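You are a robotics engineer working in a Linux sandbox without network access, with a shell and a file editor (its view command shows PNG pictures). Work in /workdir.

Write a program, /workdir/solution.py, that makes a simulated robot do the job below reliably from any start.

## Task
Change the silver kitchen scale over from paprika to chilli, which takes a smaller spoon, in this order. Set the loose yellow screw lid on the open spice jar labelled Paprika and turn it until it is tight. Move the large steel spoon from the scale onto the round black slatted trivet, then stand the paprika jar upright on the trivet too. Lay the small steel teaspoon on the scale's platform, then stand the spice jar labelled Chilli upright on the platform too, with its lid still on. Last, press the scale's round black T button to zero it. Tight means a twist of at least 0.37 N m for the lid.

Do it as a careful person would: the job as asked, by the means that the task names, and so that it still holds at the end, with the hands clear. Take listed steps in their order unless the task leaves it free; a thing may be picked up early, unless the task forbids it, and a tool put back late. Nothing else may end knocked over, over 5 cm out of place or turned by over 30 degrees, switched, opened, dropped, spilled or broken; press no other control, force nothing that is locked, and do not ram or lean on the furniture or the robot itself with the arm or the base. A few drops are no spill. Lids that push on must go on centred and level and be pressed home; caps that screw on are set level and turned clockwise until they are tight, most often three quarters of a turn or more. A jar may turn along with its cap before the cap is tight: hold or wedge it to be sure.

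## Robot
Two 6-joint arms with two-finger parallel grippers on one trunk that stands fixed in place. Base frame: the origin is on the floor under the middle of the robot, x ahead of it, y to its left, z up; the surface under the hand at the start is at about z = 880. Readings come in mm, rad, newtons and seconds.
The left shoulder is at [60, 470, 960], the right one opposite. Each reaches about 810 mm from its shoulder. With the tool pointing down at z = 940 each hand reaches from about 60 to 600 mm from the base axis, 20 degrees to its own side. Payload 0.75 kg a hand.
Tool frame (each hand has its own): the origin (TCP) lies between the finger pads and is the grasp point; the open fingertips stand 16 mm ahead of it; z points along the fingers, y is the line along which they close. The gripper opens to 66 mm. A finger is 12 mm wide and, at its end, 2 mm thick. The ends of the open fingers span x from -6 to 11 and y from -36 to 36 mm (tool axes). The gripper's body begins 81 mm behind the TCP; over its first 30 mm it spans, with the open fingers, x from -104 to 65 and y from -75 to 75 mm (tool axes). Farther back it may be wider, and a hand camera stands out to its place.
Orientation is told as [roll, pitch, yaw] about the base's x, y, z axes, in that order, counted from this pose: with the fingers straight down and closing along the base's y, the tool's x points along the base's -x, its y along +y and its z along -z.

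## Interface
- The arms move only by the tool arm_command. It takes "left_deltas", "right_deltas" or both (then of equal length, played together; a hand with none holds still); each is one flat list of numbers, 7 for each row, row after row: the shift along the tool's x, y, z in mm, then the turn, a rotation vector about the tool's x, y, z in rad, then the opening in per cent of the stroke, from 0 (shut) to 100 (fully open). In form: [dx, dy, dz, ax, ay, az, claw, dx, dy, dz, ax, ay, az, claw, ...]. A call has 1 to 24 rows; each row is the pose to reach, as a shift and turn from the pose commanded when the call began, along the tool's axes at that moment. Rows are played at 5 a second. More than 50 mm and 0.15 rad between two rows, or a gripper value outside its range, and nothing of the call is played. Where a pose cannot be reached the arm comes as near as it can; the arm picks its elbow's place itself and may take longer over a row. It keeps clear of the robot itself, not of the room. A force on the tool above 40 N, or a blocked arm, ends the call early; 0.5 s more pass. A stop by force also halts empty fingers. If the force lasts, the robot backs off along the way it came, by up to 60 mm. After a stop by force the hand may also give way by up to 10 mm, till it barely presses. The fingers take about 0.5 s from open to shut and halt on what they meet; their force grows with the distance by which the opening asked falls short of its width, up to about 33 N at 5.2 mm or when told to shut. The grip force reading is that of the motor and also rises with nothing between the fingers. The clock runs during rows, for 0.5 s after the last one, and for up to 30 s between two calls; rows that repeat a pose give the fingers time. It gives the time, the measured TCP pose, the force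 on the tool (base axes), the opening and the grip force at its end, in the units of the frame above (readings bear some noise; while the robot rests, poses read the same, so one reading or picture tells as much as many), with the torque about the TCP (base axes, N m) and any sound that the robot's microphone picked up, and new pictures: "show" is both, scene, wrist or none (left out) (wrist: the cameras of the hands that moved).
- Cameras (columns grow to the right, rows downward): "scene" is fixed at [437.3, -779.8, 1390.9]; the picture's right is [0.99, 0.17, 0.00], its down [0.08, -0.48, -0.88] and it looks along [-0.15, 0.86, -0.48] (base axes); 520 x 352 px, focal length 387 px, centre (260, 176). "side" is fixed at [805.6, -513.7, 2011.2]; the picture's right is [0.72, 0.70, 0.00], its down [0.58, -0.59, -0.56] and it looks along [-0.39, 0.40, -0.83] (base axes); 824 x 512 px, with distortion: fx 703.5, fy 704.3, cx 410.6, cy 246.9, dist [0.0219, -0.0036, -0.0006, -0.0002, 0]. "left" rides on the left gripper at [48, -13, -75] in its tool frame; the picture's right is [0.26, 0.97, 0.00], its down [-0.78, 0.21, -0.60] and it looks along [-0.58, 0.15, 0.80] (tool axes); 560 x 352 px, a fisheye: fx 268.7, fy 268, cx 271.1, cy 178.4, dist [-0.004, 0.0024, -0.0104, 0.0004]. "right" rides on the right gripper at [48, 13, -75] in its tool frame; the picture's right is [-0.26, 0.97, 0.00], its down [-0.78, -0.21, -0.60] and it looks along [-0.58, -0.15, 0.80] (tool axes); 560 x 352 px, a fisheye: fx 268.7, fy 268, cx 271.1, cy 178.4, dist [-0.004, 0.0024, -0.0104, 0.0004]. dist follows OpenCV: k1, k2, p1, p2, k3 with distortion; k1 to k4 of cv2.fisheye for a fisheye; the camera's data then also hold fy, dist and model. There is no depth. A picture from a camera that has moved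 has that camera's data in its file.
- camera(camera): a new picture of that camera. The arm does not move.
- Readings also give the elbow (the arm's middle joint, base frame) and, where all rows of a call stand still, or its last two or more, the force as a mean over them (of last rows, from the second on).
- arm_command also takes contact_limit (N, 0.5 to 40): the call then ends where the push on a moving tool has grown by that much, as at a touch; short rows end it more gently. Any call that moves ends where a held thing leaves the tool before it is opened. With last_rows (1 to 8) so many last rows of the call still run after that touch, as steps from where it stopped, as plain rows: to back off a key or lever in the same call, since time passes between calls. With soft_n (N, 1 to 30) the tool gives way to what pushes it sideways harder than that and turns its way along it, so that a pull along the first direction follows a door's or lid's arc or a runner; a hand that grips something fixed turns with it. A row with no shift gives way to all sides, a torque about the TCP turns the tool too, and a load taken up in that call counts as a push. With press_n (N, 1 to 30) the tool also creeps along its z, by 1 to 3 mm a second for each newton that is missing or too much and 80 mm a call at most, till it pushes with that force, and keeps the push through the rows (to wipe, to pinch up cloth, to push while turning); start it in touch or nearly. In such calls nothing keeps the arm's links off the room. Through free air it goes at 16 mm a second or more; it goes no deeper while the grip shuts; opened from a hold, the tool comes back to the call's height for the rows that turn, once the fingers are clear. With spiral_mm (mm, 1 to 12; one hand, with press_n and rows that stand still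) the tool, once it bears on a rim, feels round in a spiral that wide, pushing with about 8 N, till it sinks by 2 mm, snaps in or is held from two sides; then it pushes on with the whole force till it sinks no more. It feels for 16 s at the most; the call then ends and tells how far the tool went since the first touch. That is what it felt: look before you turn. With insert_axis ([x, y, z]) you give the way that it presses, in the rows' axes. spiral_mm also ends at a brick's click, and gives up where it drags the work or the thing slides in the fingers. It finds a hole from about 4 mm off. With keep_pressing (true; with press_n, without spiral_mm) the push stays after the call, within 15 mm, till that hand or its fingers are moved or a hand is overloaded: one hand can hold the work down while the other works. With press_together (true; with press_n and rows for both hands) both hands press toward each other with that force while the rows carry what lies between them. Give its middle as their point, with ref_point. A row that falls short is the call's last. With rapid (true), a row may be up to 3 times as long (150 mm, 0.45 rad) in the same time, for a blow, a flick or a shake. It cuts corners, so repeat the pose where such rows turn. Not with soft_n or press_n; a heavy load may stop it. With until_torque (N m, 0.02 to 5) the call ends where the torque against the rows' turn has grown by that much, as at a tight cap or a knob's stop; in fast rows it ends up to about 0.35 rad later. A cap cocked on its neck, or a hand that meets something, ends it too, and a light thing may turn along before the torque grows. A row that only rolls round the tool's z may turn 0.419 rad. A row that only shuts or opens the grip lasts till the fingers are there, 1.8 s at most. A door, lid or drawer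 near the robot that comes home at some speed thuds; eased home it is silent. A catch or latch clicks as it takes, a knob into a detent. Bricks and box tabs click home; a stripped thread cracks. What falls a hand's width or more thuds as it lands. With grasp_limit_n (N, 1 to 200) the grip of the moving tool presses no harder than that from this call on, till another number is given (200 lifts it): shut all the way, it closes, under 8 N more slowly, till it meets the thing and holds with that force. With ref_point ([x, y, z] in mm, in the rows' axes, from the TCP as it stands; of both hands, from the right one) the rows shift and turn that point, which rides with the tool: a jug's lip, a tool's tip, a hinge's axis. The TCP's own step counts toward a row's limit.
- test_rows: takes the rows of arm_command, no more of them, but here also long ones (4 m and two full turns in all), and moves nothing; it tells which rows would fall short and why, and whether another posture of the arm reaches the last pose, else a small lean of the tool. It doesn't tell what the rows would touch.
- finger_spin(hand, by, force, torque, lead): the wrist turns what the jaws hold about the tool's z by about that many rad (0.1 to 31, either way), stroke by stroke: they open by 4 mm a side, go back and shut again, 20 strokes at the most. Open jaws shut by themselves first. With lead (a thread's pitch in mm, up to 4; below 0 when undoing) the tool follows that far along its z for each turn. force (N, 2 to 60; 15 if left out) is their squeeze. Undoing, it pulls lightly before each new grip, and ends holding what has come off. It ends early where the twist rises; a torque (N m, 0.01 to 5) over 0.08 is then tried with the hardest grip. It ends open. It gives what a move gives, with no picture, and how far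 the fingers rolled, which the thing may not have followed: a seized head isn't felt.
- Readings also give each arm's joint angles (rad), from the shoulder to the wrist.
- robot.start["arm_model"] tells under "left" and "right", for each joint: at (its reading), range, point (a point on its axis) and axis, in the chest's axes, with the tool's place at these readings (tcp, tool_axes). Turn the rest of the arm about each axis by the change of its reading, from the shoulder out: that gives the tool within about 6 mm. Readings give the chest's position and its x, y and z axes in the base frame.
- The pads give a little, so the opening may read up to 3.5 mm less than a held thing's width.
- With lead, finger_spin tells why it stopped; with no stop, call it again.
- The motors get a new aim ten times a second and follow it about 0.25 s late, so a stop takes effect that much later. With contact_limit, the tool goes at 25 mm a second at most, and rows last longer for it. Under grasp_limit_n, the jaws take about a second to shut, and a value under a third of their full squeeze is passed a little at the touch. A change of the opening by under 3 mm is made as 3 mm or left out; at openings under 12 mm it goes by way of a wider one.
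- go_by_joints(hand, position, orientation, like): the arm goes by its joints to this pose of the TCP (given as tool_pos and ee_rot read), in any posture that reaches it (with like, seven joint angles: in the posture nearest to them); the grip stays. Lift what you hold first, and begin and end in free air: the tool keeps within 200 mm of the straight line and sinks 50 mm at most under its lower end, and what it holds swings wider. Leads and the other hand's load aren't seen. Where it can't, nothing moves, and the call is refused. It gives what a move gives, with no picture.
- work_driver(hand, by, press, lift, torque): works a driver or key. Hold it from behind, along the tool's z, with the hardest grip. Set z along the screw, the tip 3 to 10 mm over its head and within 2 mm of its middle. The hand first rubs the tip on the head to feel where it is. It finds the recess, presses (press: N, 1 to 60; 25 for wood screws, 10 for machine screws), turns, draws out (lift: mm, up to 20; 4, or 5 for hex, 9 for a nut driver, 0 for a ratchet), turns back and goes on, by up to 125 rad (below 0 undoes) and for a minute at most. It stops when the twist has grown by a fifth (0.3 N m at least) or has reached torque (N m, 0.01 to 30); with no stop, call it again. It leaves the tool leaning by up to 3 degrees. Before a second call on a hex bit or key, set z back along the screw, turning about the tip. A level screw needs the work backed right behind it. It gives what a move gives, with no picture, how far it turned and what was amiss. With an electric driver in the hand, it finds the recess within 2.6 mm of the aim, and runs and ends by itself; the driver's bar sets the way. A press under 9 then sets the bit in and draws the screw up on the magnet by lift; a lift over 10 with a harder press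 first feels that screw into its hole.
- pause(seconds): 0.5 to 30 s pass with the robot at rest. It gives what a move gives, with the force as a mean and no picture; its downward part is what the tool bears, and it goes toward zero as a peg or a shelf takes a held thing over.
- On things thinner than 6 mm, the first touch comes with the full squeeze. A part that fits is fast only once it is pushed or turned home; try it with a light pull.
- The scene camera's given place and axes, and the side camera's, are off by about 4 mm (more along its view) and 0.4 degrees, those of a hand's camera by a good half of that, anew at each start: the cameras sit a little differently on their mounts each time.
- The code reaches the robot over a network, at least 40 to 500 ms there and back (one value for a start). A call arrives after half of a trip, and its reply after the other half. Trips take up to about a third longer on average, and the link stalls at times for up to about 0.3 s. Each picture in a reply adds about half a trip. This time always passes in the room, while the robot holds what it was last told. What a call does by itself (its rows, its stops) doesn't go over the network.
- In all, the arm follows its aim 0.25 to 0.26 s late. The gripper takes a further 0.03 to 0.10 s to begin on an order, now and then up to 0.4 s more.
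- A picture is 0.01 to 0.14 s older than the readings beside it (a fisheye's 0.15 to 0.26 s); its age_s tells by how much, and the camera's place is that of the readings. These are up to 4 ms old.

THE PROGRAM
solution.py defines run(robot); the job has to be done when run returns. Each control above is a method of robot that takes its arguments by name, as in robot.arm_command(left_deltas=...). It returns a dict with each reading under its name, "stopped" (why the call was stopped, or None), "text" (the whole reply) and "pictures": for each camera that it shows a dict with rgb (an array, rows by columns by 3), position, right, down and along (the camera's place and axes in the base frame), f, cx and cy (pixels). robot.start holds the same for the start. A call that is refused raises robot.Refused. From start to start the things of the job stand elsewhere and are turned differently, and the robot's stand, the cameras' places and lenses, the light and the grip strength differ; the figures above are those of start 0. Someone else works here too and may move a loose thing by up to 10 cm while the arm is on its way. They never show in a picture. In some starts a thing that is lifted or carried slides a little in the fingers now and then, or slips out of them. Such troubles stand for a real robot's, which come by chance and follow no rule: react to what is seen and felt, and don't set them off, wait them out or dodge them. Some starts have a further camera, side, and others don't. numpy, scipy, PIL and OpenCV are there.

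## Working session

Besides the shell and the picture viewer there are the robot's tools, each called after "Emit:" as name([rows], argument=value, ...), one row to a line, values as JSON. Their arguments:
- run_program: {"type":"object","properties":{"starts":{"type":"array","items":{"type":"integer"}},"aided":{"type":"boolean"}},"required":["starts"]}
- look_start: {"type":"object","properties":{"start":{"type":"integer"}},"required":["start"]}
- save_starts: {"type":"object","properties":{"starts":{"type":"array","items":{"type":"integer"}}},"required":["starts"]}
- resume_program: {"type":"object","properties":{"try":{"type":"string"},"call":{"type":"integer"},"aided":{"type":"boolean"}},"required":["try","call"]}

Start 0 reads:
clock: 0.0
left_tool_pos: [301.9, 185.3, 1105.9]
left_ee_rot: [0.007, 0.007, -0.002]
left_ft_force: [-0.5, 0.0, 0.0]
left_moment: [-0.02, -0.02, -0.01]
left_finger_gap: 66.0
left_finger_force: 0.0
left_joint angles: [0.866, 0.068, 0.0, 1.333, 0.002, 1.751, 0.864]
left_elbow: [112.0, 409.0, 1255.0]
right_tool_pos: [282.0, -67.8, 1104.6]
right_ee_rot: [-0.009, 0.009, 0.004]
right_ft_force: [0.8, 0.9, 1.2]
right_moment: [-0.02, 0.02, 0.01]
right_finger_gap: 66.0
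right_finger_force: 0.0
right_joint angles: [1.065, 0.422, 0.0, 0.827, 0.003, 1.906, 1.063]
right_elbow: [146.1, -314.9, 1208.9]
chest position: [-0.0, -0.1, 960.0]
chest axes: [[1.0, -0.0002, 0.0], [0.0002, 1.0, 0.0], [0.0, 0.0, 1.0]]
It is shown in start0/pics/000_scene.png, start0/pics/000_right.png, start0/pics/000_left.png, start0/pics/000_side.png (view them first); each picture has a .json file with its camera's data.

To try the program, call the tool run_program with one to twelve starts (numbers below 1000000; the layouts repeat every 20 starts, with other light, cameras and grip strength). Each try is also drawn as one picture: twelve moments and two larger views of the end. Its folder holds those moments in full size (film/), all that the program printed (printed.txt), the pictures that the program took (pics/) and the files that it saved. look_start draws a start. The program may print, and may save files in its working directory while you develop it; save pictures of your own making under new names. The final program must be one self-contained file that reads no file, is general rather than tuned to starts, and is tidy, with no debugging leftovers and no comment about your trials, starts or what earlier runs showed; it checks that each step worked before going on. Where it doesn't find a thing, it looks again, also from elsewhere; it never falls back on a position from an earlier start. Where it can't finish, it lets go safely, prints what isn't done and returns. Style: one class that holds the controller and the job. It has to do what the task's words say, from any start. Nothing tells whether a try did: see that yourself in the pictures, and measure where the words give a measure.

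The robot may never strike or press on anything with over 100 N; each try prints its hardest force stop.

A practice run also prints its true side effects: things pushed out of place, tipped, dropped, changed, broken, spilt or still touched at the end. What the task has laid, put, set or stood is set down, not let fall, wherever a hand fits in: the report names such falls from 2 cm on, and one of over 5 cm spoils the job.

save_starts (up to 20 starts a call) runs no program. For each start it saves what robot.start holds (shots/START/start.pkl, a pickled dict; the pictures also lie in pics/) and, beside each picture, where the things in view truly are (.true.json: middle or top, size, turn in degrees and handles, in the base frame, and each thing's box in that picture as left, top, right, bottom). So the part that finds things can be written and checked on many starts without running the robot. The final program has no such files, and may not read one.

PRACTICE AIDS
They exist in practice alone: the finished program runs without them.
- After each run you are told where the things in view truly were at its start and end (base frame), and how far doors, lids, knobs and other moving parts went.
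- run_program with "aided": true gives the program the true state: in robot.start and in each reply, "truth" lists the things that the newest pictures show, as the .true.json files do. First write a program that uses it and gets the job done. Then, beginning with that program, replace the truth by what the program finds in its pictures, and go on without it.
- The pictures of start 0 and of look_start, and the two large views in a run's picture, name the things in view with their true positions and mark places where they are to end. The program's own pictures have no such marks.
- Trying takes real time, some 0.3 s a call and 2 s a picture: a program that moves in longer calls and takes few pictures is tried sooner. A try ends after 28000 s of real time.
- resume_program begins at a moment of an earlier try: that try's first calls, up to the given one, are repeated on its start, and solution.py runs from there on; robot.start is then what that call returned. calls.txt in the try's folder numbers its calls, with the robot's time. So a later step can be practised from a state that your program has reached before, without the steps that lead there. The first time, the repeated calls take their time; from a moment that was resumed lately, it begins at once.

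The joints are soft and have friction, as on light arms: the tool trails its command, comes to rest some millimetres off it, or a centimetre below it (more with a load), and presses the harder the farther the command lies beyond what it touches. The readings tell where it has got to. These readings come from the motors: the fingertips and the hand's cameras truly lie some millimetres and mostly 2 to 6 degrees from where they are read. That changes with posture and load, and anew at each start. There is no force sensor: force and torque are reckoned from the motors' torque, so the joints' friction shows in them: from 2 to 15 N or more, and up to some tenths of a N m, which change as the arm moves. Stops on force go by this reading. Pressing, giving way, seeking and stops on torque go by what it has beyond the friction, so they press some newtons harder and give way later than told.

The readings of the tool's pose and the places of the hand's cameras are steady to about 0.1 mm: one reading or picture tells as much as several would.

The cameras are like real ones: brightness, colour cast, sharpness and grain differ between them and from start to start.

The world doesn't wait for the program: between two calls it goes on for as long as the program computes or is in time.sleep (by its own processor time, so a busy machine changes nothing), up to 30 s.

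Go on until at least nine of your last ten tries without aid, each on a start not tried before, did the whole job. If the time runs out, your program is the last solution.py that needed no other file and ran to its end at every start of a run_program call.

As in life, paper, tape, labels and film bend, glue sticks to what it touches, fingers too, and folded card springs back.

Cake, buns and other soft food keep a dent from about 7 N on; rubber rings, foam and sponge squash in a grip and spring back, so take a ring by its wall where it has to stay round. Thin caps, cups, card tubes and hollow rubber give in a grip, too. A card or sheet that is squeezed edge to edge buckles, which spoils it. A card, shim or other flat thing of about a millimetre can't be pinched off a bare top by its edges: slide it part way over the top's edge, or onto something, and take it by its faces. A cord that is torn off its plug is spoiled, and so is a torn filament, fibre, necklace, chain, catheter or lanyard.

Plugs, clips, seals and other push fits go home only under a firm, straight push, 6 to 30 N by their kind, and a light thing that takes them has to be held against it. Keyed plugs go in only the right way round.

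```bash
cd /workdir; ls -laR . | head -50; cat start0/pics/*.json; nproc; free -g; python3 -c "import sys,cv2,numpy,scipy;print(sys.version,cv2.__version__,numpy.__version__,scipy.__version__)"; pip list 2>/dev/null
```

```text
.:
total 16
drwxr-xr-x  4 agent agent 4096 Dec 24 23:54 .
drwxr-xr-x 22 root  root  4096 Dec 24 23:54 ..
drwxr-xr-x  2 agent agent 4096 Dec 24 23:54 pics
drwxr-xr-x  3 agent agent 4096 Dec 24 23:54 start0

./pics:
total 8
drwxr-xr-x 2 agent agent 4096 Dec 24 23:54 .
drwxr-xr-x 4 agent agent 4096 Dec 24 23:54 ..

./start0:
total 12
drwxr-xr-x 3 agent agent 4096 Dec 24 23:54 .
drwxr-xr-x 4 agent agent 4096 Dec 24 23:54 ..
drwxr-xr-x 2 agent agent 4096 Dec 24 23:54 pics

./start0/pics:
total 1460
drwxr-xr-x 2 agent agent   4096 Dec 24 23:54 .
drwxr-xr-x 3 agent agent   4096 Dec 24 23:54 ..
-rw-r--r-- 1 agent agent    272 Jan  1  1970 000_left.json
-rw-r--r-- 1 agent agent 268613 Jan  1  1970 000_left.png
-rw-r--r-- 1 agent agent    272 Jan  1  1970 000_right.json
-rw-r--r-- 1 agent agent 283598 Jan  1  1970 000_right.png
-rw-r--r-- 1 agent agent    195 Jan  1  1970 000_scene.json
-rw-r--r-- 1 agent agent 326438 Jan  1  1970 000_scene.png
-rw-r--r-- 1 agent agent    276 Jan  1  1970 000_side.json
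-rw-r--r-- 1 agent agent 583149 Jan  1  1970 000_side.png
{"position": [254.6, 173.1, 1180.4], "right": [-0.2534, 0.9673, 0.0086], "down": [0.7806, 0.1992, 0.5925], "along": [0.5714, 0.1569, -0.8055], "f": 268.7, "cx": 271.1, "cy": 178.4, "fy": 268.0, "dist": [-0.004, 0.0024, -0.0104, 0.0004], "model": "fisheye", "age_s": 0.201}{"position": [235.1, -55.8, 1179.9], "right": [0.2539, 0.9672, -0.011], "down": [0.781, -0.1984, 0.5923], "along": [0.5706, -0.1589, -0.8057], "f": 268.7, "cx": 271.1, "cy": 178.4, "fy": 268.0, "dist": [-0.004, 0.0024, -0.0104, 0.0004], "model": "fisheye", "age_s": 0.212}{"position": [437.3, -779.8, 1390.9], "right": [0.9862, 0.1657, 0.0], "down": [0.0799, -0.4756, -0.876], "along": [-0.1451, 0.8639, -0.4823], "f": 387.1, "cx": 260.0, "cy": 176.0, "age_s": 0.081}{"position": [805.6, -513.7, 2011.2], "right": [0.7178, 0.6963, 0.0], "down": [0.5771, -0.5949, -0.5596], "along": [-0.3896, 0.4016, -0.8288], "f": 703.5, "cx": 410.6, "cy": 246.9, "fy": 704.3, "dist": [0.0219, -0.0036, -0.0006, -0.0002, 0], "model": "radial", "age_s": 0.054}2
               total        used        free      shared  buff/cache   available
Mem:               3           0           3           0           0           3
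Swap:              0           0           0
3.13.15 (main, Aug  5 2026, 12:25:43) [GCC 15.3.0] 4.12.0 2.3.5 1.16.1
```

View /workdir/start0/pics/000_scene.png

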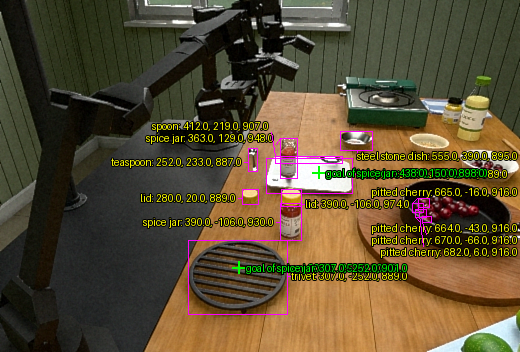

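View /workdir/start0/pics/000_right.png

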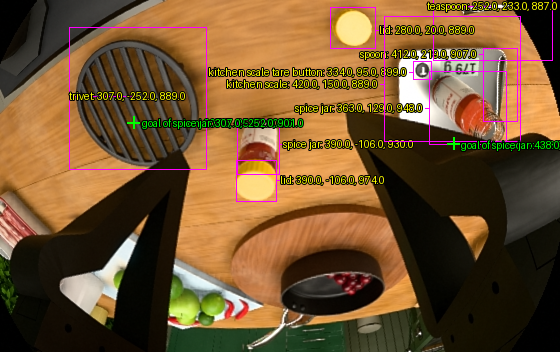

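View /workdir/start0/pics/000_left.png

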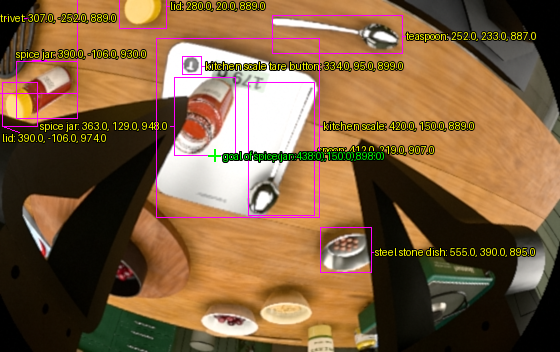

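View /workdir/start0/pics/000_side.png

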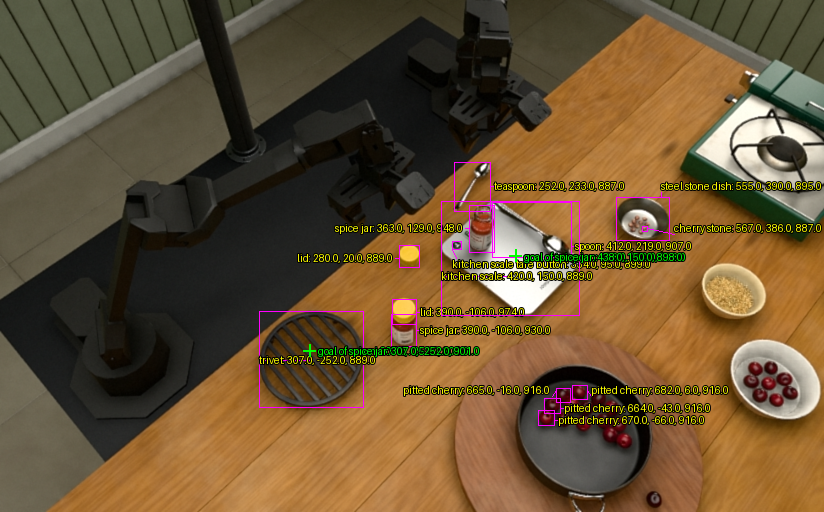

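Emit:
save_starts(starts=[0,1,2,3,4,5,6,7,8,9,10,11,12,13,14,15,16,17,18,19])

```text
shots/0: start.pkl, pics/000_scene.true.json, pics/000_right.true.json, pics/000_left.true.json, pics/000_side.true.json
shots/1: start.pkl, pics/000_scene.true.json, pics/000_right.true.json, pics/000_left.true.json, pics/000_side.true.json
shots/2: start.pkl, pics/000_scene.true.json, pics/000_right.true.json, pics/000_left.true.json, pics/000_side.true.json
shots/3: start.pkl, pics/000_scene.true.json, pics/000_right.true.json, pics/000_left.true.json, pics/000_side.true.json
shots/4: start.pkl, pics/000_scene.true.json, pics/000_right.true.json, pics/000_left.true.json, pics/000_side.true.json
shots/5: start.pkl, pics/000_scene.true.json, pics/000_right.true.json, pics/000_left.true.json, pics/000_side.true.json
shots/6: start.pkl, pics/000_scene.true.json, pics/000_right.true.json, pics/000_left.true.json, pics/000_side.true.json
shots/7: start.pkl, pics/000_scene.true.json, pics/000_right.true.json, pics/000_left.true.json, pics/000_side.true.json
shots/8: start.pkl, pics/000_scene.true.json, pics/000_right.true.json, pics/000_left.true.json, pics/000_side.true.json
shots/9: start.pkl, pics/000_scene.true.json, pics/000_right.true.json, pics/000_left.true.json, pics/000_side.true.json
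shots/10: start.pkl, pics/000_scene.true.json, pics/000_right.true.json, pics/000_left.true.json, pics/000_side.true.json
shots/11: start.pkl, pics/000_scene.true.json, pics/000_right.true.json, pics/000_left.true.json, pics/000_side.true.json
shots/12: start.pkl, pics/000_scene.true.json, pics/000_right.true.json, pics/000_left.true.json, pics/000_side.true.json
shots/13: start.pkl, pics/000_scene.true.json, pics/000_right.true.json, pics/000_left.true.json, pics/000_side.true.json
shots/14: start.pkl, pics/000_scene.true.json, pics/000_right.true.json, pics/000_left.true.json, pics/000_side.true.json
shots/15: start.pkl, pics/000_scene.true.json, pics/000_right.true.json, pics/000_left.true.json, pics/000_side.true.json
shots/16: start.pkl, pics/000_scene.true.json, pics/000_right.true.json, pics/000_left.true.json, pics/000_side.true.json
shots/17: start.pkl, pics/000_scene.true.json, pics/000_right.true.json, pics/000_left.true.json, pics/000_side.true.json
shots/18: start.pkl, pics/000_scene.true.json, pics/000_right.true.json, pics/000_left.true.json, pics/000_side.true.json
shots/19: start.pkl, pics/000_scene.true.json, pics/000_right.true.json, pics/000_left.true.json, pics/000_side.true.json
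```

```bash
cd /workdir; ls shots/0 shots/0/pics; python3 -c "
import pickle,json
s=pickle.load(open('shots/0/start.pkl','rb'))
for k,v in s.items():
    if k=='pictures':
        for c,p in v.items(): print(c,{a:(b if a!='rgb' else b.shape) for a,b in p.items()})
    else: print(k,':',v)
print(json.dumps(json.load(open('shots/0/pics/000_side.true.json')),indent=0)[:6000].replace('\n',' '))
"
```

```text
shots/0:
pics
start.pkl

shots/0/pics:
000_left.json
000_left.png
000_left.true.json
000_right.json
000_right.png
000_right.true.json
000_scene.json
000_scene.png
000_scene.true.json
000_side.json
000_side.png
000_side.true.json
stopped : None
text : clock: 0.0
left_tool_pos: [301.9, 185.3, 1105.9]
left_ee_rot: [0.007, 0.007, -0.002]
left_ft_force: [-0.5, 0.0, 0.0]
left_moment: [-0.02, -0.02, -0.01]
left_finger_gap: 66.0
left_finger_force: 0.0
left_joint angles: [0.866, 0.068, 0.0, 1.333, 0.002, 1.751, 0.864]
left_elbow: [112.0, 409.0, 1255.0]
right_tool_pos: [282.0, -67.8, 1104.6]
right_ee_rot: [-0.009, 0.009, 0.004]
right_ft_force: [0.8, 0.9, 1.2]
right_moment: [-0.02, 0.02, 0.01]
right_finger_gap: 66.0
right_finger_force: 0.0
right_joint angles: [1.065, 0.422, 0.0, 0.827, 0.003, 1.906, 1.063]
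right_elbow: [146.1, -314.9, 1208.9]
chest position: [-0.0, -0.1, 960.0]
chest axes: [[1.0, -0.0002, 0.0], [0.0002, 1.0, 0.0], [0.0, 0.0, 1.0]]
clock : 0.0
left_tool_pos : [301.9, 185.3, 1105.9]
left_ee_rot : [0.007, 0.007, -0.002]
left_ft_force : [-0.5, 0.0, 0.0]
left_moment : [-0.02, -0.02, -0.01]
left_finger_gap : 66.0
left_finger_force : 0.0
left_joint angles : [0.866, 0.068, 0.0, 1.333, 0.002, 1.751, 0.864]
left_elbow : [112.0, 409.0, 1255.0]
right_tool_pos : [282.0, -67.8, 1104.6]
right_ee_rot : [-0.009, 0.009, 0.004]
right_ft_force : [0.8, 0.9, 1.2]
right_moment : [-0.02, 0.02, 0.01]
right_finger_gap : 66.0
right_finger_force : 0.0
right_joint angles : [1.065, 0.422, 0.0, 0.827, 0.003, 1.906, 1.063]
right_elbow : [146.1, -314.9, 1208.9]
chest position : [-0.0, -0.1, 960.0]
chest axes : [[1.0, -0.0002, 0.0], [0.0002, 1.0, 0.0], [0.0, 0.0, 1.0]]
scene {'position': array([ 437.3, -779.8, 1390.9]), 'right': array([0.9862, 0.1657, 0.    ]), 'down': array([ 0.0799, -0.4756, -0.876 ]), 'along': array([-0.1451,  0.8639, -0.4823]), 'f': 387.1, 'cx': 260.0, 'cy': 176.0, 'age_s': 0.081, 'rgb': (352, 520, 3)}
right {'position': array([ 235.1,  -55.8, 1179.9]), 'right': array([ 0.2539,  0.9672, -0.011 ]), 'down': array([ 0.781 , -0.1984,  0.5923]), 'along': array([ 0.5706, -0.1589, -0.8057]), 'f': 268.7, 'cx': 271.1, 'cy': 178.4, 'fy': 268.0, 'dist': array([-0.004 ,  0.0024, -0.0104,  0.0004]), 'model': 'fisheye', 'age_s': 0.212, 'rgb': (352, 560, 3)}
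left {'position': array([ 254.6,  173.1, 1180.4]), 'right': array([-0.2534,  0.9673,  0.0086]), 'down': array([0.7806, 0.1992, 0.5925]), 'along': array([ 0.5714,  0.1569, -0.8055]), 'f': 268.7, 'cx': 271.1, 'cy': 178.4, 'fy': 268.0, 'dist': array([-0.004 ,  0.0024, -0.0104,  0.0004]), 'model': 'fisheye', 'age_s': 0.201, 'rgb': (352, 560, 3)}
side {'position': array([ 805.6, -513.7, 2011.2]), 'right': array([0.7178, 0.6963, 0.    ]), 'down': array([ 0.5771, -0.5949, -0.5596]), 'along': array([-0.3896,  0.4016, -0.8288]), 'f': 703.5, 'cx': 410.6, 'cy': 246.9, 'fy': 704.3, 'dist': array([ 0.0219, -0.0036, -0.0006, -0.0002,  0.    ]), 'model': 'radial', 'age_s': 0.054, 'rgb': (512, 824, 3)}
arm_model : {'left': {'at': [0.86533, 0.06824, 0.0, 1.33361, 0.00192, 1.75022, 0.86324], 'range': [[-3.05433, 3.05433], [-1.81514, 1.22173], [0.0, 0.0], [0.03491, 3.10669], [-3.05433, 3.05433], [-1.8326, 2.19911], [-3.05433, 3.05433]], 'point': [[60.0, 470.0, -48.0], [60.0, 470.0, 0.0], [60.0, 470.0, 0.0], [111.8, 409.2, 295.2], [239.6, 259.1, 328.8], [303.5, 184.0, 345.6], [302.7, 184.7, 240.9]], 'axis': [[0.0, 0.0, -1.0], [0.7614, 0.6483, 0.0], [0.0, 0.0, 0.0], [0.7614, 0.6483, 0.0], [-0.6391, 0.7505, -0.168], [0.7616, 0.6481, -0.0019], [0.0083, -0.0068, 0.9999]], 'slides': [False, False, False, False, False, False, False], 'tcp': [301.9, 185.4, 145.9], 'tool_axes': [[-1.0, 0.0017, 0.0075], [0.0017, 1.0, 0.0067], [-0.0075, 0.0068, -0.9999]]}, 'right': {'at': [1.06517, 0.42167, 0.0, 0.82711, 0.00384, 1.9052, 1.06238], 'range': [[-3.05433, 3.05433], [-1.81514, 1.22173], [0.0, 0.0], [0.03491, 3.10669], [-3.05433, 3.05433], [-1.8326, 2.19911], [-3.05433, 3.05433]], 'point': [[60.0, -470.0, -48.1], [60.0, -470.0, 0.0], [60.0, -470.0, 0.0], [145.8, -315.0, 249.3], [237.7, -149.1, 312.6], [283.7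, -66.1, 344.3], [282.7, -67.0, 239.5]], 'axis': [[0.0, 0.0, 1.0], [-0.8749, 0.4844, 0.0], [0.0, 0.0, 0.0], [-0.8749, 0.4844, 0.0], [0.4595, 0.8299, 0.3164], [-0.8754, 0.4833, 0.0037], [-0.0092, -0.0091, -0.9999]], 'slides': [False, False, False, False, False, False, False], 'tcp': [281.9, -67.9, 144.5], 'tool_axes': [[-1.0, -0.0032, 0.0085], [-0.0033, 1.0, -0.0091], [-0.0084, -0.0091, -0.9999]]}}
{ "time_s": 0.0, "things": [ { "name": "spice jar", "centre": [ 363.0, 129.0, 948.0 ], "size": [ 43.0, 43.0, 100.0 ], "yaw": 0.0, "tilt": 0, "foot_top_z": [ 898.0, 998.0 ], "box": [ 469, 205, 494, 252 ] }, { "name": "spoon", "centre": [ 412.0, 219.0, 907.0 ], "size": [ 189.0, 39.0, 18.0 ], "yaw": -2.0, "tilt": 0, "foot_top_z": [ 898.0, 916.0 ], "handles": [ [ 386.0, 220.0, 906.0 ] ], "box": [ 492, 202, 571, 257 ] }, { "name": "trivet", "centre": [ 307.0, -252.0, 889.0 ], "size": [ 180.0, 180.0, 18.0 ], "yaw": -4.0, "tilt": 0, "foot_top_z": [ 880.0, 898.0 ], "box": [ 259, 311, 363, 407 ] }, { "name": "teaspoon", "centre": [ 252.0, 233.0, 887.0 ], "size": [ 140.0, 29.0, 14.0 ], "yaw": 103.0, "tilt": 0, "foot_top_z": [ 880.0, 894.0 ], "handles": [ [ 256.0, 214.0, 887.0 ] ], "box": [ 454, 162, 490, 211 ] }, { "name": "kitchen scale pan", "top": [ 438.0, 150.0, 898.0 ], "size": [ 146.0, 140.0 ], "yaw": -90.0 }, { "name": "spice jar", "centre": [ 390.0, -106.0, 930.0 ], "size": [ 43.0, 43.0, 100.0 ], "yaw": -40.0, "tilt": 0, "foot_top_z": [ 880.0, 980.0 ], "box": [ 391, 314, 416, 346 ] }, { "name": "kitchen scale tare button", "centre": [ 334.0, 95.0, 899.0 ], "handles": [ [ 334.0, 95.0, 901.0 ] ], "moves": "slides", "axis": [ 0.0, 0.0, -1.0 ], "now": -0.0, "shut_open": [ 0.0, 2.0 ], "box": [ 452, 241, 461, 249 ] }, { "name": "lid", "centre": [ 390.0, -106.0, 974.0 ], "size": [ 39.0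, 39.0, 18.0 ], "yaw": -40.0, "tilt": 0, "foot_top_z": [ 965.0, 983.0 ], "box": [ 392, 299, 416, 324 ] }, { "name": "lid", "centre": [ 280.0, 20.0, 889.0 ], "size": [ 39.0, 39.0, 18.0 ], "yaw": -90.0, "tilt": 0, "foot_top_z": [ 880.0, 898.0 ], "box": [ 399, 245, 419, 267 ] }, { "name": "kitchen scale", "centre": [ 420.0, 150.0, 889.0 ], "size": [ 170.0, 220.0, 18.0 ], "yaw": -90.0, "tilt": 0, "foot_top_z": [ 880.0, 898.0 ], "box": [ 441, 201, 579, 315 ] }, { "name": "steel stone dish", "centre": [ 555.0, 390.0, 895.0 ], "size": [ 100.0, 98.0, 29.0 ], "yaw": -90.0, "tilt": 0, "foot_top_z": [ 880.0, 909.0 ], "box": [ 616, 197, 669, 240 ] }, { "name": "cherry stone", "centre": [ 567.0, 386.0, 887.0 ], "size": [ 10.0, 9.0, 6.0 ], "yaw": -74.0, "tilt": 13, "foot_top_z": [ 883.0, 891.0 ], "box": [ 642, 226, 647, 231 ] }, { "name": "pitted cherry", "centre": [ 664.0, -43.0, 916.0 ], "size": [ 24.0, 23.0, 21.0 ], "yaw": 8.0, "tilt": 15, "foot_top_z": [ 902.0, 931.0 ], "box": [ 544, 398, 560, 413 ] }, { "name": "pitted cherry", "centre": [ 665.0, -16.0, 916.0 ], "size": [ 24.0, 23.0, 20.0 ], "yaw": 70.0, "tilt": 51, "foot_top_z": [ 897.0, 935.0 ], "box": [ 556, 388, 570, 402 ] }, { "name": "pitted cherry", "centre": [ 670.0, -66.0, 916.0 ], "size": [ 24.0, 23.0, 20.0 ], "yaw": 37.0, "tilt": 8, "foot_top_z": [ 904.0, 928.0 ], "box": [ 538, 410, 554, 425 ] }, { "name": "pitted cherry", "centre": [ 682.0, 6.0, 916.0 ], "size": [ 23.0, 22.0, 20.0 ], "yaw": -13.0, "tilt": 44, "foot_top_z": [ 900.0, 931.0 ], "box": [ 572, 385, 587, 399 ] } ] }
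```

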